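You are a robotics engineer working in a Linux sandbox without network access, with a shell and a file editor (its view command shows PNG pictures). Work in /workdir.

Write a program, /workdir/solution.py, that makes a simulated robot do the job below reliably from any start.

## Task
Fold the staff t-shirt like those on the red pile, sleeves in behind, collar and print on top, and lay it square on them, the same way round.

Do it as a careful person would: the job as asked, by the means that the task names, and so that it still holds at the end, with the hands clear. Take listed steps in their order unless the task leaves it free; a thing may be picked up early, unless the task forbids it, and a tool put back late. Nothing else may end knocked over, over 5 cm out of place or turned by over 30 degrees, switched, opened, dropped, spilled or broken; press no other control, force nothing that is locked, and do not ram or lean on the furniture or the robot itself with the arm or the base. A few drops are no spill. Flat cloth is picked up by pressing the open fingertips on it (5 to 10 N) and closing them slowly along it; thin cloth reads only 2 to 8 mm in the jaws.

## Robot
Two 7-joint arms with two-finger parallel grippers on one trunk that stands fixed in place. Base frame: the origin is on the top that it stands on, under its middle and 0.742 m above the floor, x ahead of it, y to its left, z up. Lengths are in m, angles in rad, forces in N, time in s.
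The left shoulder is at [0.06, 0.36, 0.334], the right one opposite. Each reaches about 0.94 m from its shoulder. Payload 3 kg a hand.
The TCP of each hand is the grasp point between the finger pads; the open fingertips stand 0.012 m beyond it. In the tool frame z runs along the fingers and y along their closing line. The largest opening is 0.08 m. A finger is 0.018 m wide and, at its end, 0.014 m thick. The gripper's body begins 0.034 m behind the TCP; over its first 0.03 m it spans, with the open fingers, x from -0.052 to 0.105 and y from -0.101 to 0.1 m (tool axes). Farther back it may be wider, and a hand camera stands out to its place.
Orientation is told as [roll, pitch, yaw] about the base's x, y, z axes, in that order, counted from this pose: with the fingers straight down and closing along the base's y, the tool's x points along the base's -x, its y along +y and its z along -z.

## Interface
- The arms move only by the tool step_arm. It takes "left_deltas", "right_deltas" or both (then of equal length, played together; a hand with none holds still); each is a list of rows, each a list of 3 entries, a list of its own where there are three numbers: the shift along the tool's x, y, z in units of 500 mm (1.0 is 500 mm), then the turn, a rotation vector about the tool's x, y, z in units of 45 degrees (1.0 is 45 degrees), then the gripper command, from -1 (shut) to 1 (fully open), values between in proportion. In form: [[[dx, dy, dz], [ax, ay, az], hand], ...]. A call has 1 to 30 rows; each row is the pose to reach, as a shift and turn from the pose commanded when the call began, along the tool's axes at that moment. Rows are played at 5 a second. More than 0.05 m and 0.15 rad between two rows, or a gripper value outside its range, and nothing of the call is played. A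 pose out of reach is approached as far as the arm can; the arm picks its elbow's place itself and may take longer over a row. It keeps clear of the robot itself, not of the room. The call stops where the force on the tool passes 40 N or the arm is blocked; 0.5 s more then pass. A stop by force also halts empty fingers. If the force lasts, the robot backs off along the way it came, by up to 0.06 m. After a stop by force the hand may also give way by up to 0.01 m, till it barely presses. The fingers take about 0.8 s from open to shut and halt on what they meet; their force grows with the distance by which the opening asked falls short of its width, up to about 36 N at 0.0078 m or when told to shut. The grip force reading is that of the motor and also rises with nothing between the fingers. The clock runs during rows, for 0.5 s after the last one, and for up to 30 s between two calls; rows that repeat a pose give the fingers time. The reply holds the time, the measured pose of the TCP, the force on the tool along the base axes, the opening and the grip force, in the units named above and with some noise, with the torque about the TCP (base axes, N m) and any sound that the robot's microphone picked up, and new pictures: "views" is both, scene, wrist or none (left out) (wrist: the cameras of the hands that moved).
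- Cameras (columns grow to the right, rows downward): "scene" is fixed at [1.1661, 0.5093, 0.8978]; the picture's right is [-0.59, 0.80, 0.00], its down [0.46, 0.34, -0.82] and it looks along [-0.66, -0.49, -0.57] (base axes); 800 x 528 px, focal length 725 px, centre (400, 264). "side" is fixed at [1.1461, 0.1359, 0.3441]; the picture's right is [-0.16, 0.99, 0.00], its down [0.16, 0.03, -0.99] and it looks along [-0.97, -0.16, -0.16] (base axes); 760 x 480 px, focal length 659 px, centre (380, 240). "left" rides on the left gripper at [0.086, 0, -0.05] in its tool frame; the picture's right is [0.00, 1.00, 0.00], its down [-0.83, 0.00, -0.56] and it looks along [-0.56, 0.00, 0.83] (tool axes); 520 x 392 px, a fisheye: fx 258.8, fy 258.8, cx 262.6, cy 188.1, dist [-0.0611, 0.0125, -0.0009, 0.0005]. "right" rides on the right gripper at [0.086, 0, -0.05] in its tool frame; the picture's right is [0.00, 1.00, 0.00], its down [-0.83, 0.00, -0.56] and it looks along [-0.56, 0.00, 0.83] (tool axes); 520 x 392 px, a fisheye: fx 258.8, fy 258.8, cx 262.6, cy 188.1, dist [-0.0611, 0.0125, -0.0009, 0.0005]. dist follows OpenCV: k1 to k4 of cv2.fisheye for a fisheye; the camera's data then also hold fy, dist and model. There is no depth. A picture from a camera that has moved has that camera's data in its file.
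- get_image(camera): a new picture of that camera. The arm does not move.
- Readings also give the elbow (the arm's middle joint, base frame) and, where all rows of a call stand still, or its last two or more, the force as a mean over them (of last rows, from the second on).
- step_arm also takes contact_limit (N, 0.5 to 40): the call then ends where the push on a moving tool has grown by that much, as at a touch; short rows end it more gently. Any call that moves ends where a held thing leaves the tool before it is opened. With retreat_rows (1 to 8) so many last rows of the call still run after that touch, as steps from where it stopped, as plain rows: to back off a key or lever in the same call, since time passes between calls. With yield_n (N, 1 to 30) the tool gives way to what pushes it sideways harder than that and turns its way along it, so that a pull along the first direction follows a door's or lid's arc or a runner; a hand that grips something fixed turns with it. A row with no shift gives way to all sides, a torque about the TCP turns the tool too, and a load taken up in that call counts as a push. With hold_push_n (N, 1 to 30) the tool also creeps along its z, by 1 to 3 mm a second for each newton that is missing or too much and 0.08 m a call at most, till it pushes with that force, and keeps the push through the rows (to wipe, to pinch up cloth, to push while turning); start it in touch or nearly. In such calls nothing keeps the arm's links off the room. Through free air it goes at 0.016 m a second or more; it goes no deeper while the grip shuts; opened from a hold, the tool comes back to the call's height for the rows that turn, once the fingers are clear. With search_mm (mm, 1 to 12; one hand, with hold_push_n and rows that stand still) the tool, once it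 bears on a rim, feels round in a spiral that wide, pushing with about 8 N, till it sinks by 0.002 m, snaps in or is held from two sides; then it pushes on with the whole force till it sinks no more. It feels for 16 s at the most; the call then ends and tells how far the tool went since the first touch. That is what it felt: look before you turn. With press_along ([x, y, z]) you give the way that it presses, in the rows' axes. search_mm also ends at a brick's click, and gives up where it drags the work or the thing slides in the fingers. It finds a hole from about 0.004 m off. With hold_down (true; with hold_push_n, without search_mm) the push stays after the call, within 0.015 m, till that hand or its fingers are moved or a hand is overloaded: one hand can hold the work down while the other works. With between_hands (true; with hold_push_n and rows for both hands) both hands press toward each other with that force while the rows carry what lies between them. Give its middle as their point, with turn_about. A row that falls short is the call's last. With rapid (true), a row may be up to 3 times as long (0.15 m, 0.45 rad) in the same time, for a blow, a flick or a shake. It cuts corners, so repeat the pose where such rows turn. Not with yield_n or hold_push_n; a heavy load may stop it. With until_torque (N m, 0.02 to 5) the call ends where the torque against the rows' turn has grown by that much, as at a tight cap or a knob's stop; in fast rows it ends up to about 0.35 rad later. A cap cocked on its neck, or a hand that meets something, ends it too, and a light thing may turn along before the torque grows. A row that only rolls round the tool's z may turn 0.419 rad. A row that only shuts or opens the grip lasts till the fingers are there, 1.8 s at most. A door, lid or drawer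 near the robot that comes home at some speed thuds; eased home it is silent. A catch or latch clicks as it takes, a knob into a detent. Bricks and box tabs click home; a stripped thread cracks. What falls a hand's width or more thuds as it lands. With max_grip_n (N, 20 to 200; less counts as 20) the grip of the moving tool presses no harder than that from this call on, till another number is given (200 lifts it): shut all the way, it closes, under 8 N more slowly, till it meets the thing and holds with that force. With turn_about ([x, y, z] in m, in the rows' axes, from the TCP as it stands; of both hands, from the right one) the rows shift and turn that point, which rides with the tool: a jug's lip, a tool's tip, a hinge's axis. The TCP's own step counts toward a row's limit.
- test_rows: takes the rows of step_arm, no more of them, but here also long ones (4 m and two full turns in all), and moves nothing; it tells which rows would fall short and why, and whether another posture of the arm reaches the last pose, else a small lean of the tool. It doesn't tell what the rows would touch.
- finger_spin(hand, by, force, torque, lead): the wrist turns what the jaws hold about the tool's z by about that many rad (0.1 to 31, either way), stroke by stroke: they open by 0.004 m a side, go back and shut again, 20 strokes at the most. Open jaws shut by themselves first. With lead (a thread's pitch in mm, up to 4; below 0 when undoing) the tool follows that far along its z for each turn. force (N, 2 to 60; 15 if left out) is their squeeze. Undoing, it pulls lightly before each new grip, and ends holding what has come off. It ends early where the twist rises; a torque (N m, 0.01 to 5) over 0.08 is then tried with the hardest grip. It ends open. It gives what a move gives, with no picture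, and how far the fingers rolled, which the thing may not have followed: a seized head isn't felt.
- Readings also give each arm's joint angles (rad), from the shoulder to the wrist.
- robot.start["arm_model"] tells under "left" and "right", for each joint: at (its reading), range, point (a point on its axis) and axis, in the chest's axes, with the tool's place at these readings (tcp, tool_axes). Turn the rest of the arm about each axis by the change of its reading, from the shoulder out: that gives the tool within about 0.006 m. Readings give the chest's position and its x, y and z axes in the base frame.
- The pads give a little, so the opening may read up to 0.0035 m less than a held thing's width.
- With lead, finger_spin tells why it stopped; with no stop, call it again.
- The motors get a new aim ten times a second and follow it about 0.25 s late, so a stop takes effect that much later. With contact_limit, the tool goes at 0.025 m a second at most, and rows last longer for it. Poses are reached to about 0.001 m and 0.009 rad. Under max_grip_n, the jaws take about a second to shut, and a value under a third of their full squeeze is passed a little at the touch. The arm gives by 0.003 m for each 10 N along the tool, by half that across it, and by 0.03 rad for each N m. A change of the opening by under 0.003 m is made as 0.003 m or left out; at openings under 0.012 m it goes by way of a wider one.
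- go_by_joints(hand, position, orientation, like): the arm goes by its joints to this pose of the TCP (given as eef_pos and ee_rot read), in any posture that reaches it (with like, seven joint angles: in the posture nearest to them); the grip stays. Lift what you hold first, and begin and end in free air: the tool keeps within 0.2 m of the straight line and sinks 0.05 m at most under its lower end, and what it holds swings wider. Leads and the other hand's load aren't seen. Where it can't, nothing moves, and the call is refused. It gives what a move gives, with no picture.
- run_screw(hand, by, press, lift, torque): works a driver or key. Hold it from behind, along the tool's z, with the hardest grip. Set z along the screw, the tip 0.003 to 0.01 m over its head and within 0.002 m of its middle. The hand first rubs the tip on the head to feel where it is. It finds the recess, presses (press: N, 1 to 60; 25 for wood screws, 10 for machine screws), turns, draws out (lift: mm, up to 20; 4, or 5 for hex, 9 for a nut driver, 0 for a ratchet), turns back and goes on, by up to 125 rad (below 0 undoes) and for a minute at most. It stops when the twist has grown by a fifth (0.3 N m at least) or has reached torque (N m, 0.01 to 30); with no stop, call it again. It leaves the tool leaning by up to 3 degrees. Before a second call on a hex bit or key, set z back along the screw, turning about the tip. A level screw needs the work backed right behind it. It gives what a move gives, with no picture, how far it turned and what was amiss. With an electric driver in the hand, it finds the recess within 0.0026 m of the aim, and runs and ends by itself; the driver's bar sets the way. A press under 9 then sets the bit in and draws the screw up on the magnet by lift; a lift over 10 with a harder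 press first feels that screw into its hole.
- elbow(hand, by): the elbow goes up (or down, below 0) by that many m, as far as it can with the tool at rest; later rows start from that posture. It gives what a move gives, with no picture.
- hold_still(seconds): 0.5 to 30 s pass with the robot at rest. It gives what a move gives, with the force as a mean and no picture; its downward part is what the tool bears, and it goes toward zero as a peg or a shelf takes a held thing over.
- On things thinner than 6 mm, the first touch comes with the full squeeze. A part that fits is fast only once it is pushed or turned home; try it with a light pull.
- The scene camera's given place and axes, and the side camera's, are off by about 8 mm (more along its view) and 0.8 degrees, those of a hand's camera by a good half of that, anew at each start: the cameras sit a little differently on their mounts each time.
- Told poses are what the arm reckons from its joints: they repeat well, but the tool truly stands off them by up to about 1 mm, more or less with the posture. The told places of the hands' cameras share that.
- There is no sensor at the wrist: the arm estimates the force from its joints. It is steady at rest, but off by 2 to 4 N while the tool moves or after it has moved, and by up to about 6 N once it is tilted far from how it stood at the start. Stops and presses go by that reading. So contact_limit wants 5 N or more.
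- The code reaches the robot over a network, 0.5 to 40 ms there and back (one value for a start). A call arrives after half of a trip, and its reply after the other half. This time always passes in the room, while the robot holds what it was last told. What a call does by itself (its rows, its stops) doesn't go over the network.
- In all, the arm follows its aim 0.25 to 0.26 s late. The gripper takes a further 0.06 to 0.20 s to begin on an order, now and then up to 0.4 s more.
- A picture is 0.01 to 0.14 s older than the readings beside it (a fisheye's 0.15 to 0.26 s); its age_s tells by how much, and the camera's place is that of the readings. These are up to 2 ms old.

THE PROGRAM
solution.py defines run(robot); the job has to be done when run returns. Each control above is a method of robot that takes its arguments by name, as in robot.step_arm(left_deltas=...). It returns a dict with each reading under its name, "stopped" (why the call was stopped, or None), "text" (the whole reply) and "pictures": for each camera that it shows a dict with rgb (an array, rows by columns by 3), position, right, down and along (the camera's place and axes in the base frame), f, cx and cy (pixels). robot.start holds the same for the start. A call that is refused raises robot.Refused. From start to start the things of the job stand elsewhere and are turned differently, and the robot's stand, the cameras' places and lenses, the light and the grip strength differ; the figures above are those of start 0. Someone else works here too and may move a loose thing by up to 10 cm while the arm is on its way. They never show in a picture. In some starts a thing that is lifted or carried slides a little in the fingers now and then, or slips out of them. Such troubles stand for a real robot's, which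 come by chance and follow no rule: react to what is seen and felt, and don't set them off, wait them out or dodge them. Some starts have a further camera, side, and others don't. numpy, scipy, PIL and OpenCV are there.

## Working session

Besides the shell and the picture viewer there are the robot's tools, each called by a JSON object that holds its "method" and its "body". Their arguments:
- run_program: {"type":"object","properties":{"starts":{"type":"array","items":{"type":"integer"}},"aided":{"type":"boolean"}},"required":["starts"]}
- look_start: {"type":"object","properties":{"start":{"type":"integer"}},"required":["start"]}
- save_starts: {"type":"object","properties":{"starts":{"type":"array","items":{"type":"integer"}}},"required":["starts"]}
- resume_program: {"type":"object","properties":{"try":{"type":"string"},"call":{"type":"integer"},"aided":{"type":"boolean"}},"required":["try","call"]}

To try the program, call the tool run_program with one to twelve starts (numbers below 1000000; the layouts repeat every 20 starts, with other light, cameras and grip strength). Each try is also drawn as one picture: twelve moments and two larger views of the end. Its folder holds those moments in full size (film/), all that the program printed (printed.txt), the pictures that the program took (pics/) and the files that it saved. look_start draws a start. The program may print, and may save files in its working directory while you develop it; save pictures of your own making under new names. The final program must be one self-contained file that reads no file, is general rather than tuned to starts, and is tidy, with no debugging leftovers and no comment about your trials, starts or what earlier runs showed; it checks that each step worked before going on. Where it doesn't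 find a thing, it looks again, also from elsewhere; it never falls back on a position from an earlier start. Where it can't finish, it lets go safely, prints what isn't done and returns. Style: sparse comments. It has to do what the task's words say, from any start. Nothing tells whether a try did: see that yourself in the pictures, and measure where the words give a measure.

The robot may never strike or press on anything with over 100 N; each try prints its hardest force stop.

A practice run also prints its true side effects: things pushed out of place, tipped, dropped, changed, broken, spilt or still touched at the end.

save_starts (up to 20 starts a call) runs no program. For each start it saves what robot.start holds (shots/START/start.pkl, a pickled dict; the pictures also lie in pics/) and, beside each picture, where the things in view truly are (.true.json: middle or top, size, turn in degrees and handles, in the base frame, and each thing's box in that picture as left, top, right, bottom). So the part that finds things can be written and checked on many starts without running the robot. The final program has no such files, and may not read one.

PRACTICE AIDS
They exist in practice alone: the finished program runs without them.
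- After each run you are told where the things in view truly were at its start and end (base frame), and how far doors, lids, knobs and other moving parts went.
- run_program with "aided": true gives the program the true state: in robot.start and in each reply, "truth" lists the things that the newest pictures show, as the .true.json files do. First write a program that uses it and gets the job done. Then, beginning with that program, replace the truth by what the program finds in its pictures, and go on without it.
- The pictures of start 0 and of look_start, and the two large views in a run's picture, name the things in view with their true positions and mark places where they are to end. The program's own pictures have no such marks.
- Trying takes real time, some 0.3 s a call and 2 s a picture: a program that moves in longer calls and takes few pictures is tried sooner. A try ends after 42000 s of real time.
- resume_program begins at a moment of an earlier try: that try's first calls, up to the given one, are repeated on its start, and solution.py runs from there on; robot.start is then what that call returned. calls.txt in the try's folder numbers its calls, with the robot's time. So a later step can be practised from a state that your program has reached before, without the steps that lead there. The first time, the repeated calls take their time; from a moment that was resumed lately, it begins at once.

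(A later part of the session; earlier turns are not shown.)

View /workdir/v/m0.jpg

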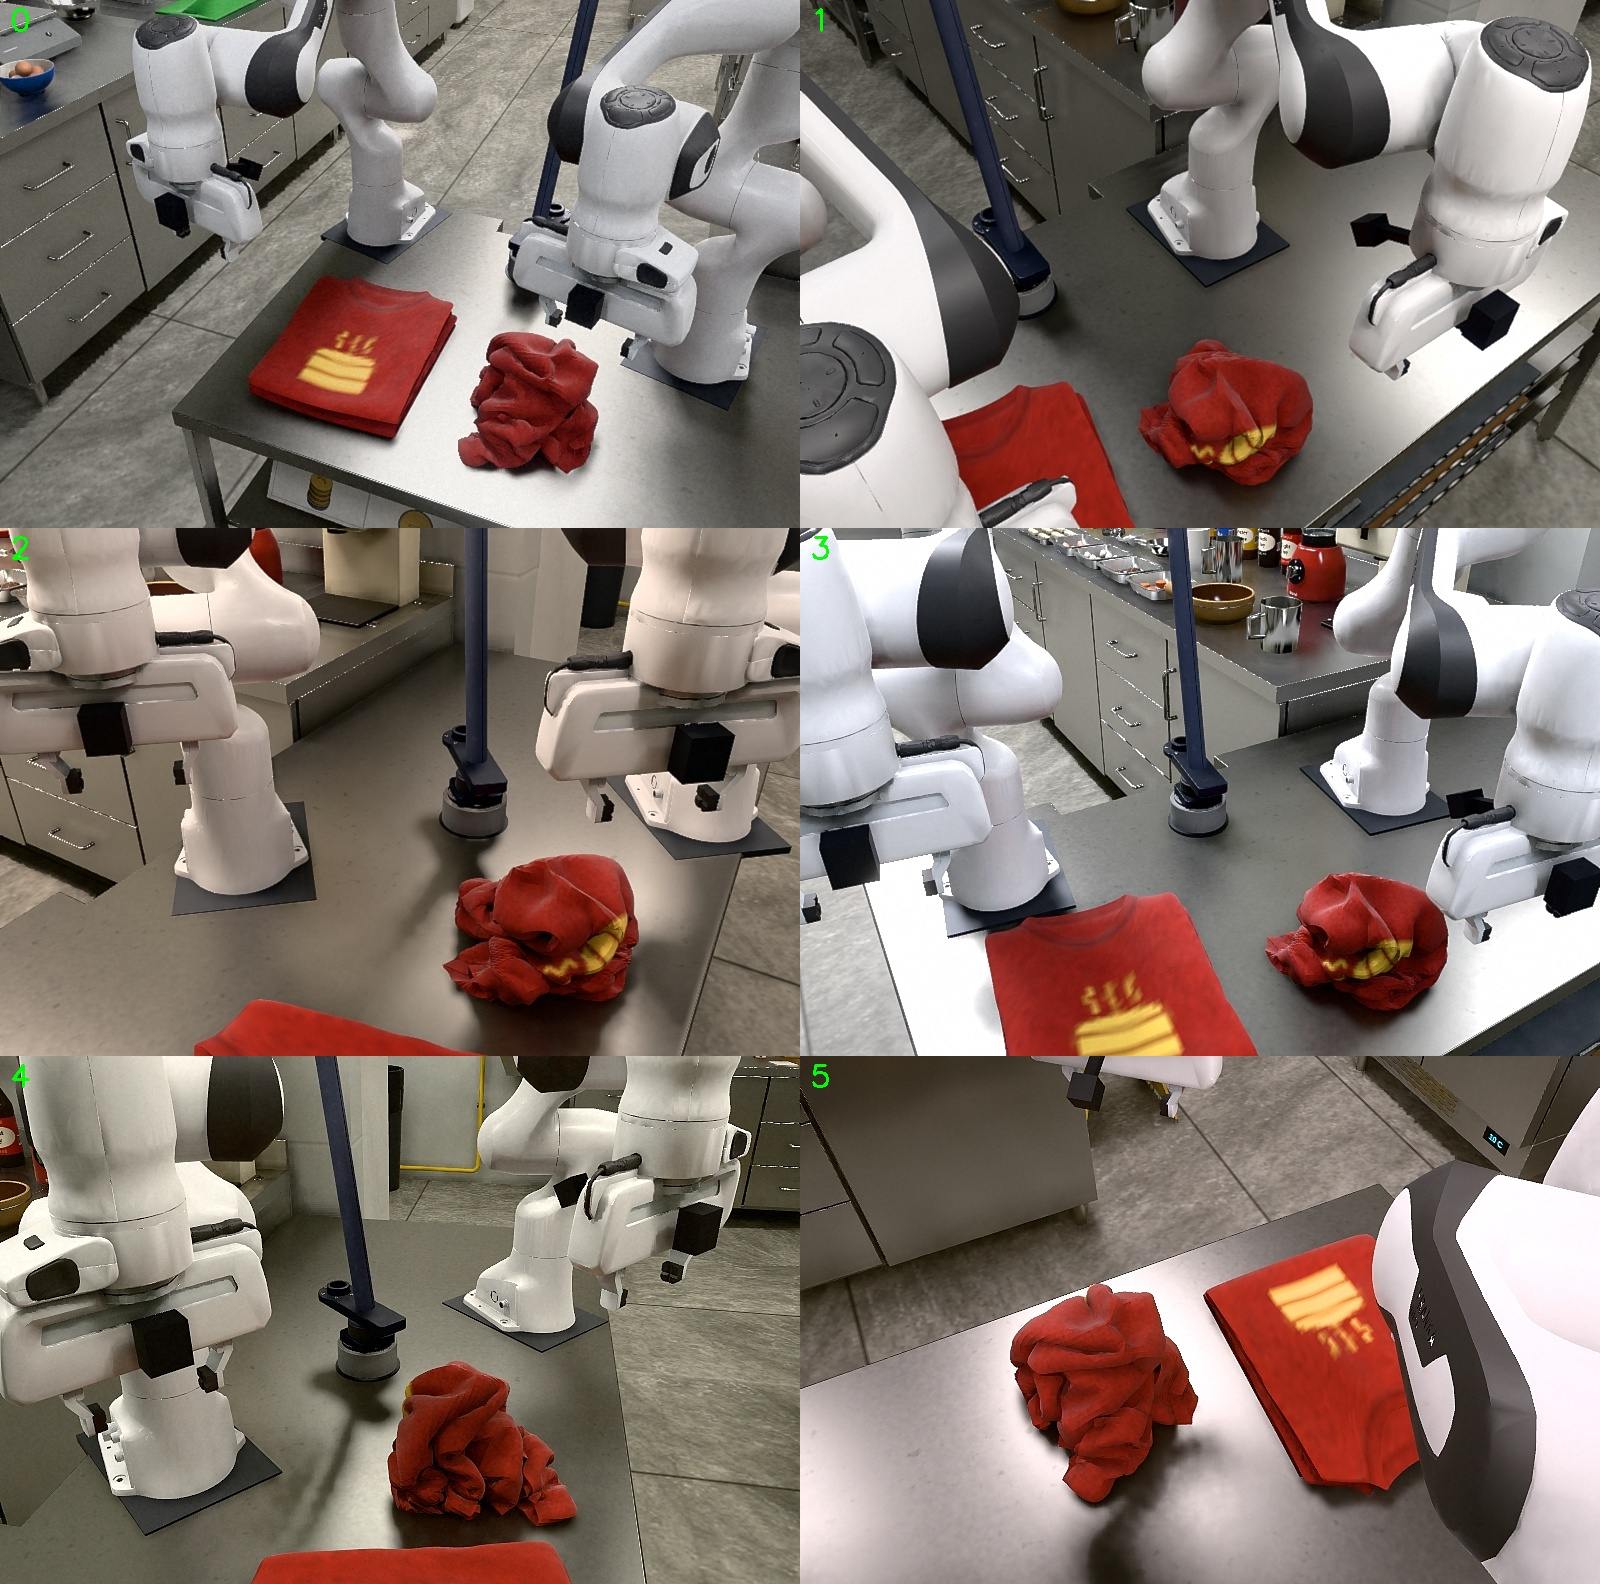

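View /workdir/v/m6.jpg

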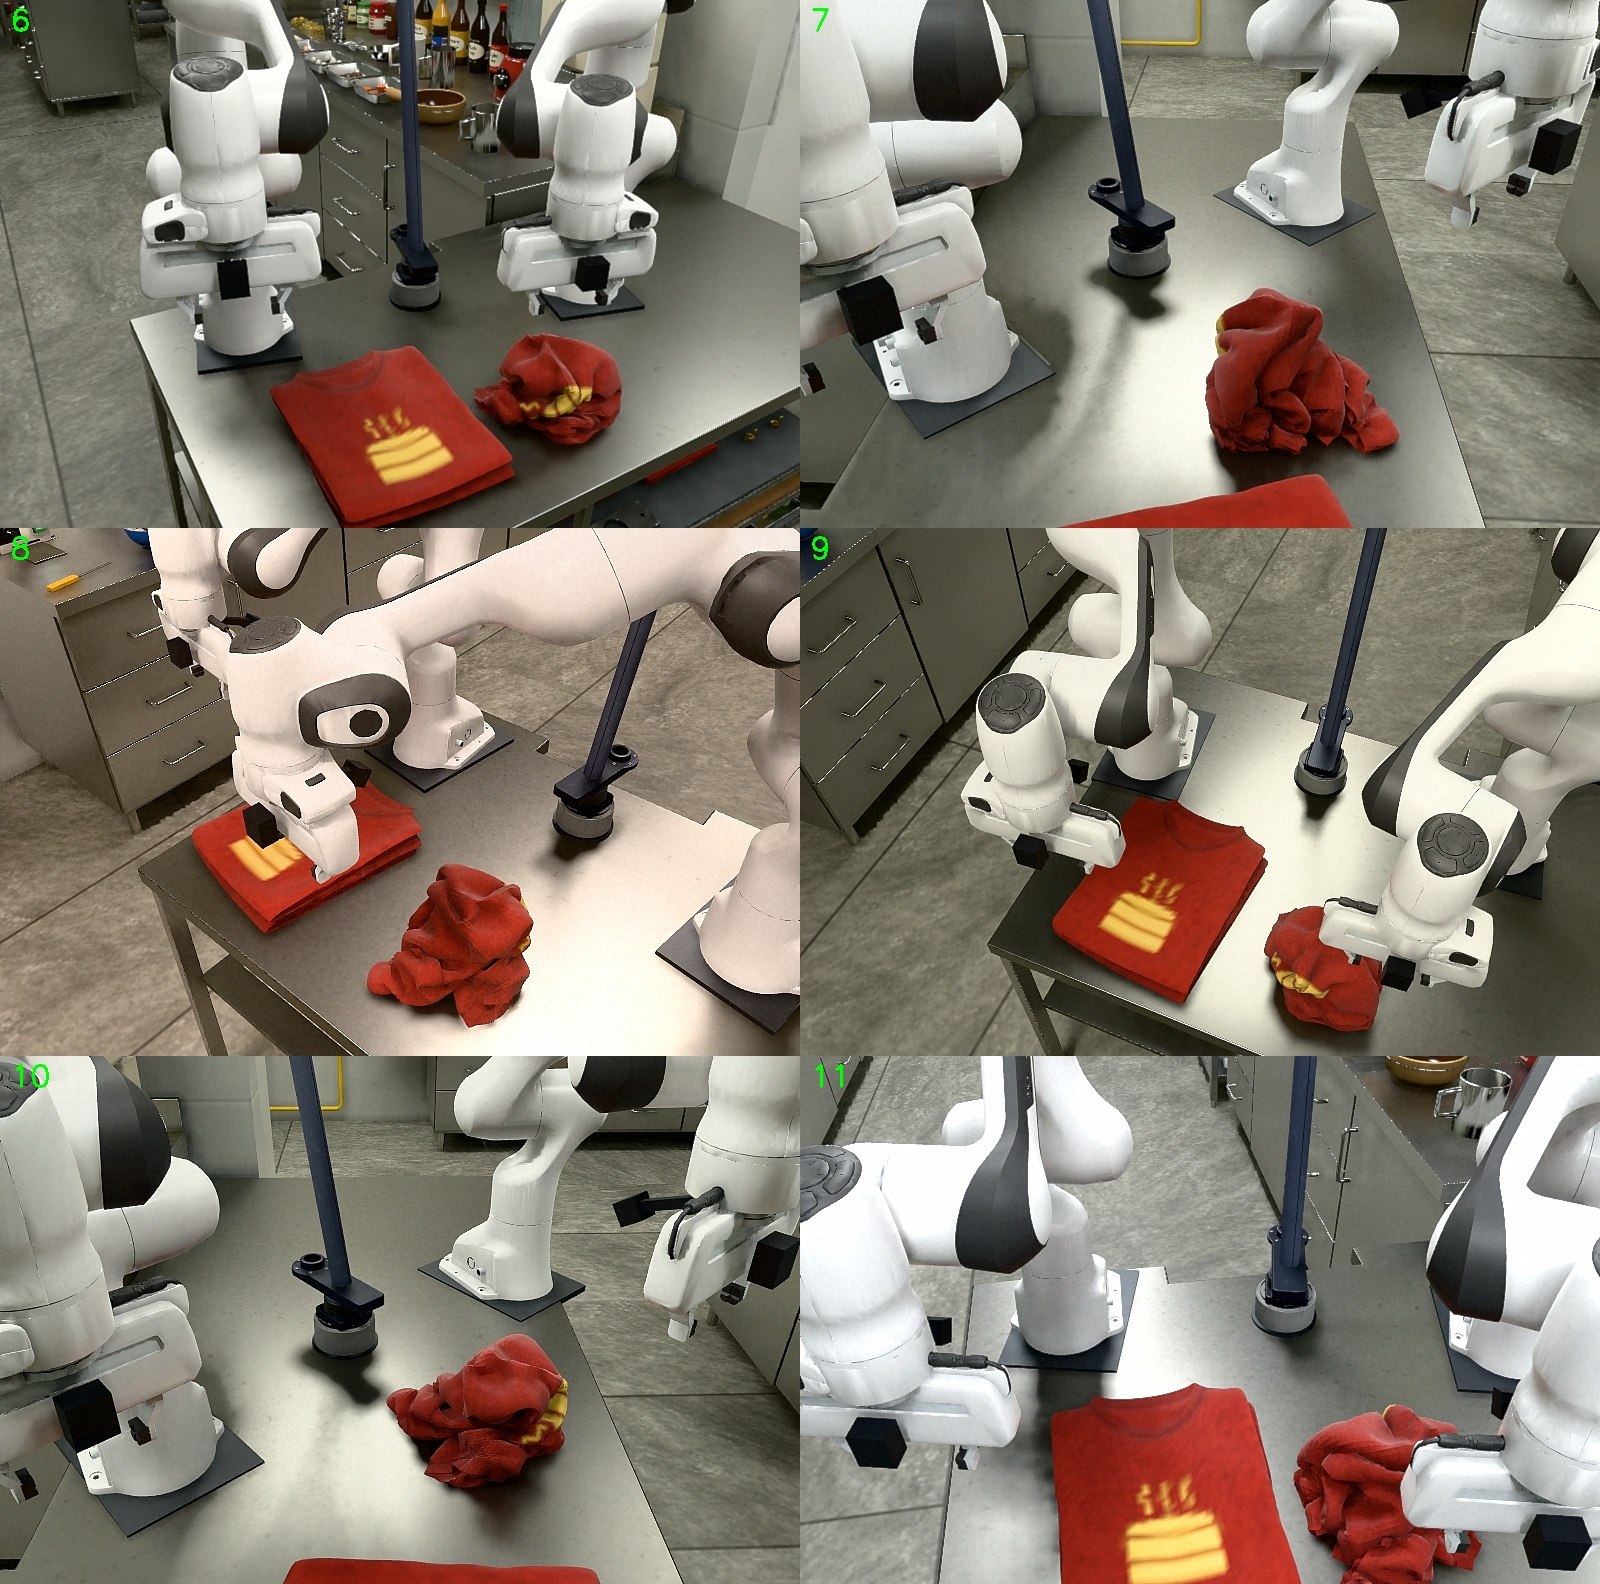

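View /workdir/v/m12.jpg

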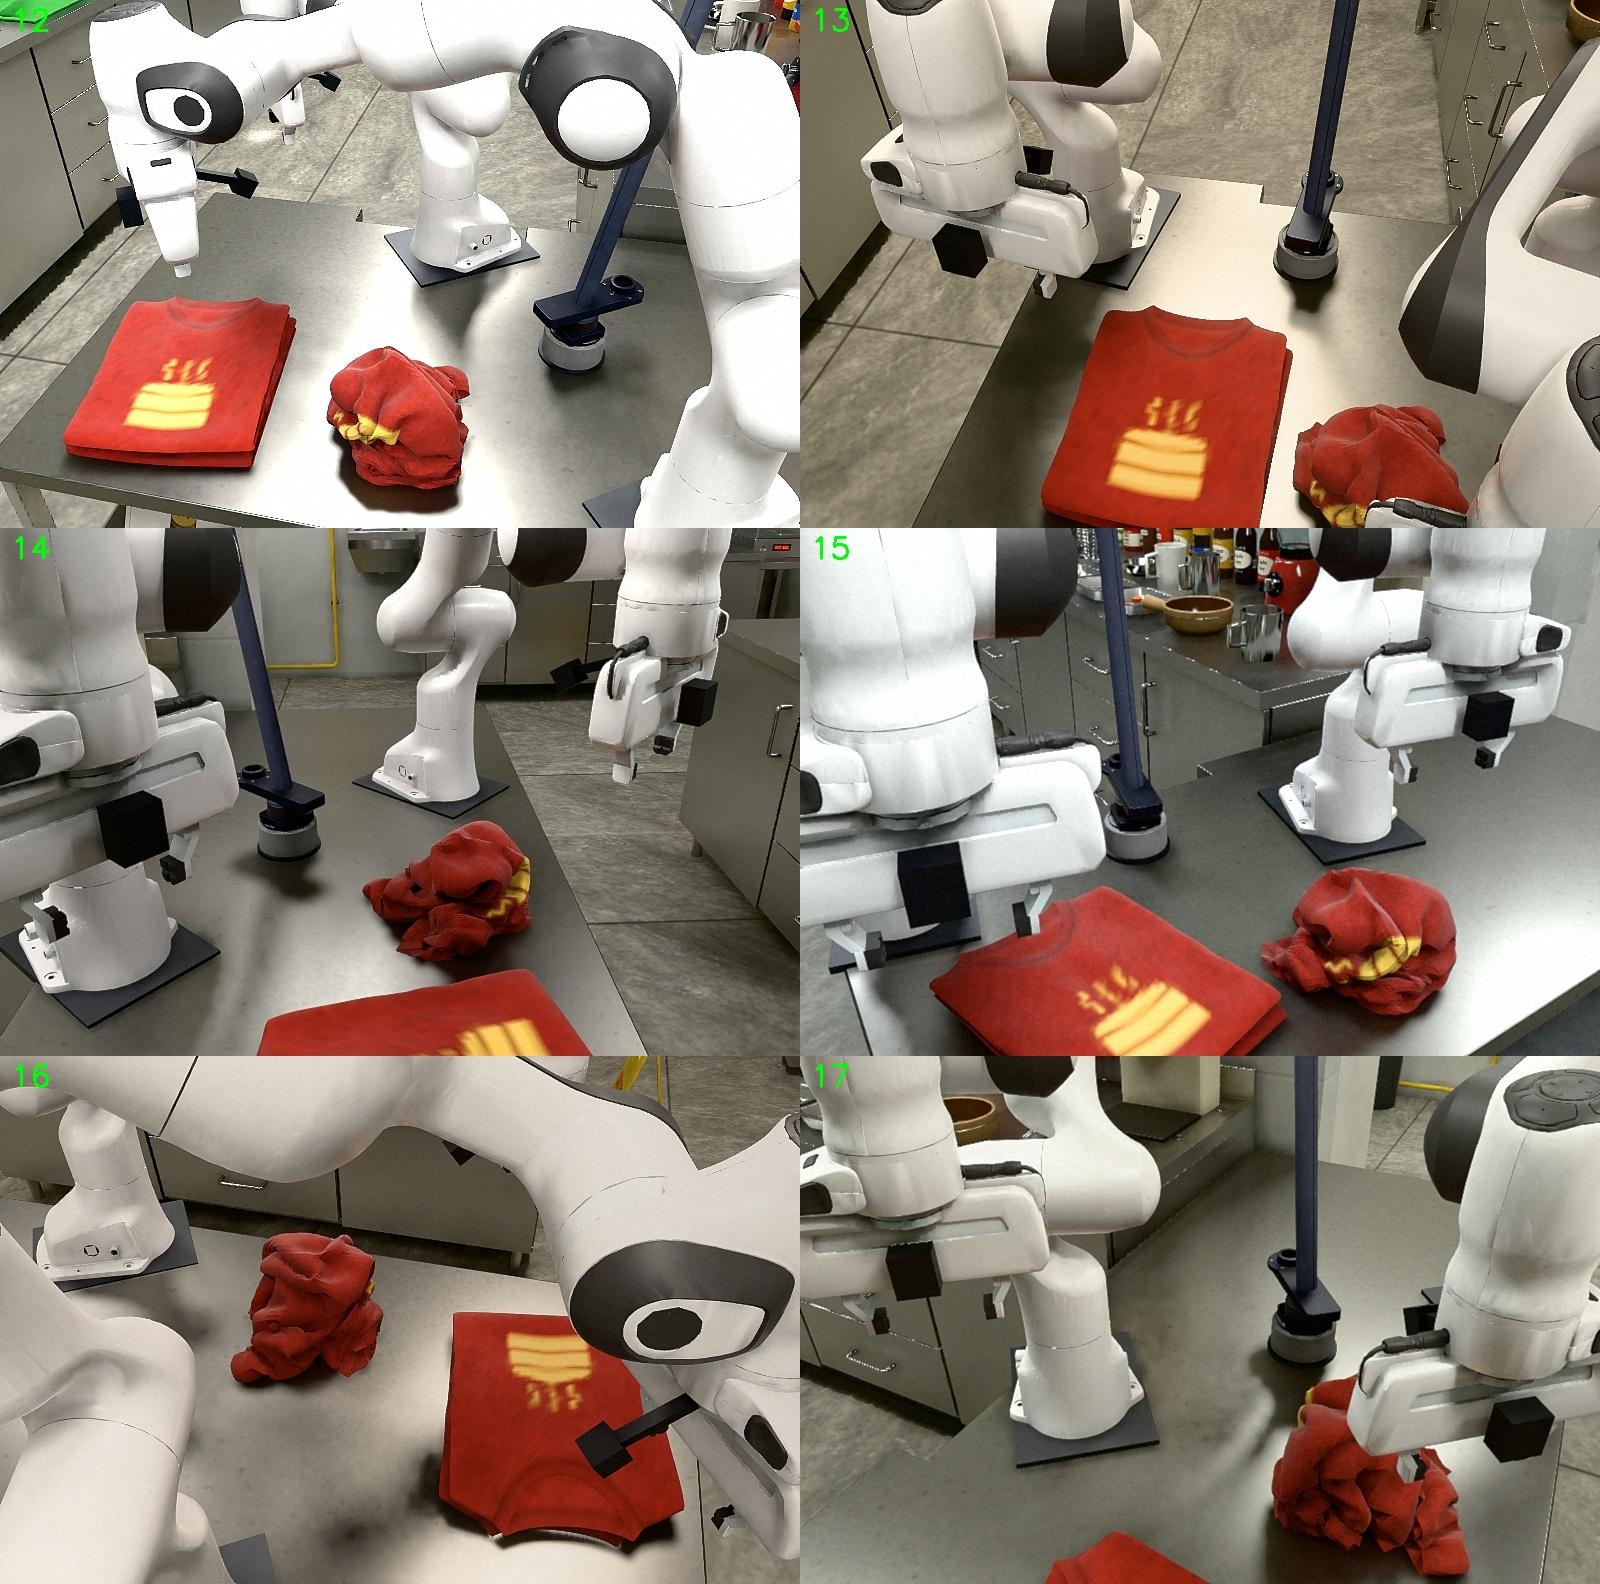

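{"method": "run_program", "body": {"starts": [0,2]}}

```text
start 0: the program ran to its end; ended at 6 s after 2 calls; force stops 0; side effects: none; picture: runs/002_start0/film.png
truly, at the start (base frame, m): staff t-shirt middle [0.36, 0.183, 0.042], its own corners (two of the hem, then the upper outer ends) [[0.391, 0.094, 0.003], [0.339, 0.189, 0.0], [0.502, 0.135, 0.01], [0.319, 0.101, -0.001]], the middle of its top edge [0.365, 0.297, 0.003], 12% lying open; folded staff t-shirt middle [0.401, -0.142, 0.028], turned 107.0 degrees; folded staff t-shirt middle [0.405, -0.135, 0.008], turned 104.0 degrees
truly, at the end (base frame, m): staff t-shirt middle [0.36, 0.183, 0.042], its own corners (two of the hem, then the upper outer ends) [[0.391, 0.094, 0.003], [0.339, 0.189, 0.0], [0.502, 0.135, 0.01], [0.319, 0.101, -0.001]], the middle of its top edge [0.365, 0.297, 0.003], 12% lying open
3.245814561843872 time_s: 2.4
left_eef_pos: [0.458, 0.301, 0.6117]
left_ee_rot: [-0.002, 0.525, -0.003]
left_force: [-0.6, -0.3, -2.8]
left_torque: [0.13, 0.07, -0.04]
left_gripper_width: 0.0799
left_grip_force: 0.0
left_joint angles: [0.026, -0.002, 0.08, 1.297, 0.077, 2.368, 0.145]
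left_elbow: [0.141, 0.3509, 0.6499]
right_eef_pos: [0.5719, -0.2771, 0.5913]
right_ee_rot: [0.004, 0.476, 0.0]
right_force: [-0.2, -0.9, -0.7]
right_torque: [0.23, 0.08, 0.05]
right_gripper_width: 0.0799
right_grip_force: 0.0
right_joint angles: [0.106, 0.639, 0.047, 0.363, 0.086, 2.609, 0.216]
right_elbow: [0.313, -0.329, 0.5379]
right hand out of reach, approached as far as the arm can: row 7 (row 7: the arm is stretched; short by 0.025 m and 0.052 rad)
left joints allow a turn about the tool's z of: [3.665, -1.92]
right joints allow a turn about the tool's z of: [1.92, -4.014]
chest position: [0.0001, 0.0001, 0.334]
chest axes: [[1.0, -0.0001, -0.0002], [0.0001, 1.0, 0.0001], [0.0002, -0.0001, 1.0]]
3.4803922176361084 time_s: 5.8
left_eef_pos: [0.2075, 0.7002, 0.5934]
left_ee_rot: [-0.071, 0.558, 0.962]
left_force: [1.0, -0.5, -1.6]
left_mean force: [-0.23, -0.37, -1.48]
left_torque: [-0.02, 0.11, -0.02]
left_gripper_width: 0.0799
left_grip_force: 0.0
left_joint angles: [-0.461, -0.138, -0.611, 1.477, -0.07, 2.34, -0.094]
left_elbow: [0.0602, 0.413, 0.6561]
right_eef_pos: [0.3731, -0.0264, 0.568]
right_ee_rot: [-0.08, 0.499, 0.557]
right_force: [-0.2, 0.3, -0.1]
right_mean force: [-0.35, 0.7, -0.13]
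right_torque: [0.08, 0.03, -0.03]
right_gripper_width: 0.0799
right_grip_force: 0.1
right_joint angles: [0.469, 0.122, 0.365, 1.267, 0.019, 2.262, 0.272]
right_elbow: [0.149, -0.2819, 0.6379]
left joints allow a turn about the tool's z of: [6.283, -2.094]
right joints allow a turn about the tool's z of: [1.745, -3.84]
chest position: [0.0001, 0.0001, 0.334]
chest axes: [[1.0, 0.0001, 0.0], [-0.0001, 1.0, 0.0], [0.0, 0.0, 1.0]]

start 2: the program ran to its end; ended at 6 s after 2 calls; force stops 0; side effects: none; picture: runs/002_start2/film.png
truly, at the start (base frame, m): staff t-shirt middle [0.311, 0.008, 0.043], its own corners (two of the hem, then the upper outer ends) [[0.233, 0.062, 0.004], [0.331, 0.015, 0.001], [0.168, -0.036, 0.011], [0.297, 0.098, 0.0]], the middle of its top edge [0.374, -0.088, 0.004], 12% lying open; folded staff t-shirt middle [0.545, -0.277, 0.028], turned 153.0 degrees; folded staff t-shirt middle [0.542, -0.27, 0.009], turned 150.0 degrees
truly, at the end (base frame, m): staff t-shirt middle [0.311, 0.008, 0.043], its own corners (two of the hem, then the upper outer ends) [[0.233, 0.062, 0.004], [0.331, 0.015, 0.001], [0.168, -0.036, 0.011], [0.297, 0.098, 0.0]], the middle of its top edge [0.374, -0.088, 0.004], 12% lying open
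3.6265439987182617 time_s: 3.0
left_eef_pos: [0.4503, 0.3, 0.6495]
left_ee_rot: [0.003, 0.599, 0.003]
left_force: [1.5, 1.0, 0.0]
left_torque: [0.19, 0.37, -0.06]
left_gripper_width: 0.08
left_grip_force: 0.0
left_joint angles: [0.213, 0.126, -0.127, 1.026, 0.115, 2.587, 0.164]
left_elbow: [0.1802, 0.3452, 0.637]
right_eef_pos: [0.5322, -0.3103, 0.6217]
right_ee_rot: [0.001, 0.548, 0.0]
right_force: [0.3, 1.0, -2.6]
right_torque: [-0.17, 0.0, 0.12]
right_gripper_width: 0.08
right_grip_force: 0.0
right_joint angles: [0.15, 0.489, -0.169, 0.543, 0.15, 2.662, 0.093]
right_elbow: [0.28, -0.341, 0.575]
right hand out of reach, approached as far as the arm can: row 10 (row 10: the arm is stretched; short by 0.036 m and 0.052 rad)
left joints allow a turn about the tool's z of: [3.84, -1.92]
right joints allow a turn about the tool's z of: [2.094, -4.014]
chest position: [-0.0, -0.0001, 0.334]
chest axes: [[1.0, 0.0001, 0.0], [-0.0001, 1.0, 0.0], [0.0, 0.0, 1.0]]
3.3160719871520996 time_s: 6.2
left_eef_pos: [0.2006, 0.7001, 0.6507]
left_ee_rot: [0.004, 0.601, 1.0]
left_force: [0.4, 0.5, 1.4]
left_mean force: [-0.01, 0.96, 1.41]
left_torque: [0.16, -0.26, 0.07]
left_gripper_width: 0.08
left_grip_force: 0.1
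left_joint angles: [-0.319, 0.016, -0.808, 1.173, -0.119, 2.55, -0.211]
left_elbow: [0.1001, 0.436, 0.6491]
right_eef_pos: [0.3321, -0.0602, 0.611]
right_ee_rot: [-0.037, 0.555, 0.583]
right_force: [2.0, 1.7, -2.7]
right_mean force: [1.88, 1.25, -2.67]
right_torque: [-0.15, 0.09, 0.1]
right_gripper_width: 0.08
right_grip_force: 0.1
right_joint angles: [0.613, 0.028, 0.175, 1.265, 0.099, 2.398, 0.25]
right_elbow: [0.1252, -0.2971, 0.648]
left joints allow a turn about the tool's z of: [3.316, -2.269]
right joints allow a turn about the tool's z of: [1.745, -3.84]
chest position: [-0.0, -0.0001, 0.334]
chest axes: [[1.0, 0.0001, 0.0], [-0.0001, 1.0, 0.0], [0.0, 0.0, 1.0]]
```

View /workdir/runs/002_start0/film.png

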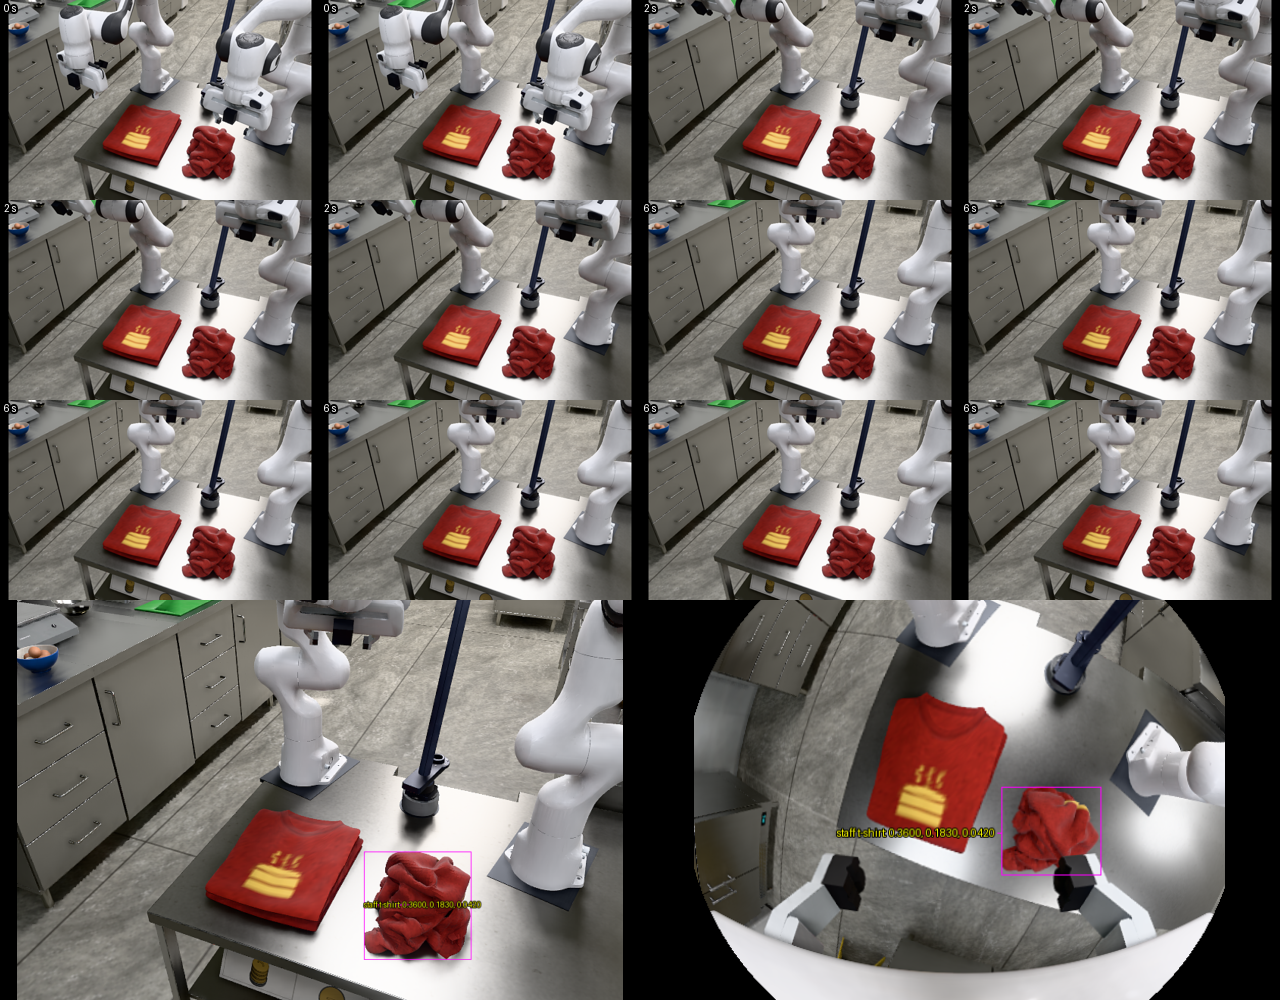

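```bash
cd /workdir; sed -i 's/print(time.time()-t0,s.last\[.text.\])/pass/' solution.py
python3 - <<'EOF'
s=open('/workdir/solution.py').read()
i=s.index('def run')
s=s[:i]+'''def run(robot):
    b=B(robot); P=[]
    r=b.move(left=((0.4,0.55,0.56),rot(0,0.6,0.3)),right=((0.5,-0.1,0.54),rot(0,0.6,0.3)),views='wrist'); P+=list(r['pictures'].items())
    pickle.dump(P,open('survey.pkl','wb'))
'''
open('/workdir/solution.py','w').write(s)
EOF
```

```text
(no output)
```

{"method": "run_program", "body": {"starts": [1,3,4,5,8,12,15,16,17,19]}}

```text
start 1: the program ran to its end; ended at 3 s after 1 calls; force stops 0; side effects: none; picture: runs/003_start1/film.png
truly, at the start (base frame, m): staff t-shirt middle [0.405, 0.124, 0.038], its own corners (two of the hem, then the upper outer ends) [[0.393, 0.218, -0.001], [0.424, 0.114, -0.004], [0.276, 0.199, 0.006], [0.462, 0.196, -0.005]], the middle of its top edge [0.377, 0.013, -0.001], 12% lying open; folded staff t-shirt middle [0.348, -0.193, 0.024], turned 82.0 degrees; folded staff t-shirt middle [0.355, -0.188, 0.004], turned 79.0 degrees
truly, at the end (base frame, m): staff t-shirt middle [0.405, 0.124, 0.038], its own corners (two of the hem, then the upper outer ends) [[0.393, 0.218, -0.001], [0.424, 0.114, -0.004], [0.276, 0.199, 0.006], [0.462, 0.196, -0.005]], the middle of its top edge [0.377, 0.013, -0.001], 12% lying open

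start 3: the program ran to its end; ended at 4 s after 1 calls; force stops 0; side effects: none; picture: runs/003_start3/film.png
truly, at the start (base frame, m): staff t-shirt middle [0.412, 0.079, 0.038], its own corners (two of the hem, then the upper outer ends) [[0.389, 0.171, -0.001], [0.433, 0.072, -0.004], [0.275, 0.138, 0.006], [0.46, 0.157, -0.004]], the middle of its top edge [0.398, -0.034, -0.001], 12% lying open; folded staff t-shirt middle [0.36, -0.266, 0.024], turned 89.0 degrees; folded staff t-shirt middle [0.365, -0.26, 0.004], turned 86.0 degrees
truly, at the end (base frame, m): staff t-shirt middle [0.412, 0.079, 0.038], its own corners (two of the hem, then the upper outer ends) [[0.389, 0.171, -0.001], [0.433, 0.072, -0.004], [0.275, 0.138, 0.006], [0.46, 0.157, -0.004]], the middle of its top edge [0.398, -0.034, -0.001], 12% lying open

start 4: the program ran to its end; ended at 4 s after 1 calls; force stops 0; side effects: none; picture: runs/003_start4/film.png
truly, at the start (base frame, m): staff t-shirt middle [0.311, -0.072, 0.041], its own corners (two of the hem, then the upper outer ends) [[0.378, -0.138, 0.002], [0.29, -0.076, -0.001], [0.459, -0.052, 0.009], [0.31, -0.163, -0.002]], the middle of its top edge [0.265, 0.033, 0.002], 12% lying open; folded staff t-shirt middle [0.505, -0.331, 0.027], turned 145.0 degrees; folded staff t-shirt middle [0.503, -0.323, 0.007], turned 142.0 degrees
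truly, at the end (base frame, m): staff t-shirt middle [0.311, -0.072, 0.041], its own corners (two of the hem, then the upper outer ends) [[0.378, -0.138, 0.002], [0.29, -0.076, -0.001], [0.459, -0.052, 0.009], [0.31, -0.163, -0.002]], the middle of its top edge [0.265, 0.033, 0.002], 12% lying open

start 5: the program ran to its end; ended at 4 s after 1 calls; force stops 0; side effects: none; picture: runs/003_start5/film.png
truly, at the start (base frame, m): staff t-shirt middle [0.421, -0.047, 0.037], its own corners (two of the hem, then the upper outer ends) [[0.351, 0.016, -0.002], [0.443, -0.042, -0.006], [0.274, -0.074, 0.004], [0.418, 0.045, -0.006]], the middle of its top edge [0.472, -0.149, -0.002], 12% lying open; folded staff t-shirt middle [0.56, -0.357, 0.022], turned 132.0 degrees; folded staff t-shirt middle [0.56, -0.349, 0.003], turned 130.0 degrees
truly, at the end (base frame, m): staff t-shirt middle [0.421, -0.047, 0.037], its own corners (two of the hem, then the upper outer ends) [[0.351, 0.016, -0.002], [0.443, -0.042, -0.006], [0.274, -0.074, 0.004], [0.418, 0.045, -0.006]], the middle of its top edge [0.472, -0.149, -0.002], 12% lying open

start 8: the program ran to its end; ended at 4 s after 1 calls; force stops 0; side effects: none; picture: runs/003_start8/film.png
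truly, at the start (base frame, m): staff t-shirt middle [0.376, 0.064, 0.035], its own corners (two of the hem, then the upper outer ends) [[0.398, -0.028, -0.004], [0.356, 0.072, -0.007], [0.512, 0.002, 0.003], [0.327, -0.013, -0.008]], the middle of its top edge [0.393, 0.177, -0.004], 12% lying open; folded staff t-shirt middle [0.399, -0.299, 0.021], turned 89.0 degrees; folded staff t-shirt middle [0.404, -0.293, 0.001], turned 87.0 degrees
truly, at the end (base frame, m): staff t-shirt middle [0.376, 0.064, 0.035], its own corners (two of the hem, then the upper outer ends) [[0.398, -0.028, -0.004], [0.356, 0.072, -0.007], [0.512, 0.002, 0.003], [0.327, -0.013, -0.008]], the middle of its top edge [0.393, 0.177, -0.004], 12% lying open

start 12: the program ran to its end; ended at 4 s after 1 calls; force stops 0; side effects: none; picture: runs/003_start12/film.png
truly, at the start (base frame, m): staff t-shirt middle [0.333, 0.055, 0.038], its own corners (two of the hem, then the upper outer ends) [[0.25, 0.102, -0.001], [0.353, 0.065, -0.004], [0.195, -0.002, 0.006], [0.31, 0.144, -0.005]], the middle of its top edge [0.405, -0.034, -0.001], 12% lying open; folded staff t-shirt middle [0.595, -0.189, 0.024], turned 155.0 degrees; folded staff t-shirt middle [0.592, -0.182, 0.004], turned 152.0 degrees
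truly, at the end (base frame, m): staff t-shirt middle [0.333, 0.055, 0.038], its own corners (two of the hem, then the upper outer ends) [[0.25, 0.102, -0.001], [0.353, 0.065, -0.004], [0.195, -0.002, 0.006], [0.31, 0.144, -0.005]], the middle of its top edge [0.405, -0.034, -0.001], 12% lying open

start 15: the program ran to its end; ended at 3 s after 1 calls; force stops 0; side effects: none; picture: runs/003_start15/film.png
truly, at the start (base frame, m): staff t-shirt middle [0.374, 0.199, 0.035], its own corners (two of the hem, then the upper outer ends) [[0.345, 0.288, -0.004], [0.395, 0.192, -0.007], [0.233, 0.248, 0.003], [0.417, 0.28, -0.007]], the middle of its top edge [0.368, 0.085, -0.004], 12% lying open; folded staff t-shirt middle [0.329, -0.141, 0.021], turned 117.0 degrees; folded staff t-shirt middle [0.331, -0.133, 0.002], turned 115.0 degrees
truly, at the end (base frame, m): staff t-shirt middle [0.374, 0.199, 0.035], its own corners (two of the hem, then the upper outer ends) [[0.345, 0.288, -0.004], [0.395, 0.192, -0.007], [0.233, 0.248, 0.003], [0.417, 0.28, -0.007]], the middle of its top edge [0.368, 0.085, -0.004], 12% lying open

start 16: the program ran to its end; ended at 4 s after 1 calls; force stops 0; side effects: none; picture: runs/003_start16/film.png
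truly, at the start (base frame, m): staff t-shirt middle [0.303, 0.069, 0.041], its own corners (two of the hem, then the upper outer ends) [[0.219, 0.112, 0.002], [0.322, 0.079, -0.001], [0.167, 0.006, 0.009], [0.277, 0.157, -0.001]], the middle of its top edge [0.378, -0.017, 0.002], 12% lying open; folded staff t-shirt middle [0.558, -0.231, 0.027], turned 157.0 degrees; folded staff t-shirt middle [0.555, -0.224, 0.007], turned 154.0 degrees
truly, at the end (base frame, m): staff t-shirt middle [0.303, 0.069, 0.041], its own corners (two of the hem, then the upper outer ends) [[0.219, 0.112, 0.002], [0.322, 0.079, -0.001], [0.167, 0.006, 0.009], [0.277, 0.157, -0.001]], the middle of its top edge [0.378, -0.017, 0.002], 12% lying open

start 17: the program ran to its end; ended at 4 s after 1 calls; force stops 0; side effects: none; picture: runs/003_start17/film.png
truly, at the start (base frame, m): staff t-shirt middle [0.3, -0.039, 0.036], its own corners (two of the hem, then the upper outer ends) [[0.377, -0.094, -0.003], [0.279, -0.046, -0.006], [0.443, 0.004, 0.004], [0.313, -0.129, -0.007]], the middle of its top edge [0.238, 0.057, -0.003], 12% lying open; folded staff t-shirt middle [0.515, -0.348, 0.021], turned 131.0 degrees; folded staff t-shirt middle [0.515, -0.34, 0.002], turned 129.0 degrees
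truly, at the end (base frame, m): staff t-shirt middle [0.3, -0.039, 0.036], its own corners (two of the hem, then the upper outer ends) [[0.377, -0.094, -0.003], [0.279, -0.046, -0.006], [0.443, 0.004, 0.004], [0.313, -0.129, -0.007]], the middle of its top edge [0.238, 0.057, -0.003], 12% lying open

start 19: the program ran to its end; ended at 3 s after 1 calls; force stops 0; side effects: none; picture: runs/003_start19/film.png
truly, at the start (base frame, m): staff t-shirt middle [0.495, 0.132, 0.043], its own corners (two of the hem, then the upper outer ends) [[0.491, 0.227, 0.004], [0.514, 0.121, 0.001], [0.373, 0.218, 0.011], [0.558, 0.199, 0.0]], the middle of its top edge [0.458, 0.024, 0.004], 12% lying open; folded staff t-shirt middle [0.357, -0.151, 0.028], turned 90.0 degrees; folded staff t-shirt middle [0.362, -0.145, 0.009], turned 88.0 degrees
truly, at the end (base frame, m): staff t-shirt middle [0.495, 0.132, 0.043], its own corners (two of the hem, then the upper outer ends) [[0.491, 0.227, 0.004], [0.514, 0.121, 0.001], [0.373, 0.218, 0.011], [0.558, 0.199, 0.0]], the middle of its top edge [0.458, 0.024, 0.004], 12% lying open
```

```bash
cd /workdir; mkdir -p dev; cat > dev/vis.py <<'EOF'
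import numpy as np, cv2, json, pickle
def load(path):
    path=path.replace('.png','').replace('.json','')
    c=json.load(open(path+'.json'))
    c={k:(np.array(v) if isinstance(v,list) else v) for k,v in c.items()}
    c['rgb']=cv2.imread(path+'.png')[...,::-1].copy()
    return c
def project(c,P):
    d=np.asarray(P,float)-c['position']
    x,y,z=d@c['right'],d@c['down'],d@c['along']
    if c.get('model')=='fisheye':
        r=np.hypot(x,y)+1e-12; t=np.arctan2(r,z); k=c['dist']; t2=t*t
        td=t*(1+t2*(k[0]+t2*(k[1]+t2*(k[2]+t2*k[3]))))
        return np.stack([c['f']*td*x/r+c['cx'],c['fy']*td*y/r+c['cy']],-1)
    z=np.where(z>1e-3,z,1e-6)
    return np.stack([c['f']*x/z+c['cx'],c.get('fy',c['f'])*y/z+c['cy']],-1)
def top(c,x0=-0.3,x1=0.9,y0=-0.7,y1=1.1,res=0.004,z=0):
    # rows: x decreasing (robot at the bottom), cols: y decreasing
    X,Y=np.meshgrid(np.arange(x1,x0,-res),np.arange(y1,y0,-res),indexing='ij')
    uv=project(c,np.stack([X,Y,X*0+z],-1)).astype(np.float32)
    return cv2.remap(c['rgb'],uv[...,0],uv[...,1],cv2.INTER_CUBIC),uv,X,Y
def grid(ims,n):
    h=max(i.shape[0] for i in ims);w=max(i.shape[1] for i in ims)
    ims=[np.pad(i,((0,h-i.shape[0]),(0,w-i.shape[1]),(0,0))) for i in ims]
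    while len(ims)%n: ims.append(ims[0]*0)
    return np.vstack([np.hstack(ims[j:j+n]) for j in range(0,len(ims),n)])
EOF
python3 - <<'EOF'
import sys; sys.path.insert(0,'dev')
from vis import *
import glob
ims=[]
for d in sorted(glob.glob('runs/003*')):
    P=dict(pickle.load(open(d+'/survey.pkl','rb')))
    a,uva,X,Y=top(P['left']); b,uvb,_,_=top(P['right'])
    m=(Y>0.25)
    im=np.where(m[...,None],a,b)[...,::-1].copy()
    for x in np.arange(-0.2,0.9,0.2):
        for y in np.arange(-0.6,1.1,0.2):
            cv2.circle(im,(int((1.1-y)/.004),int((0.9-x)/.004)),2,(0,255,0) if abs(x)>.01 and abs(y)>.01 else (255,255,0),-1)
    cv2.putText(im,d[9:],(10,20),0,0.6,(0,255,0),2)
    ims.append(im)
cv2.imwrite('v/a.jpg',grid(ims,3))
EOF
```

```text
(no output)
```

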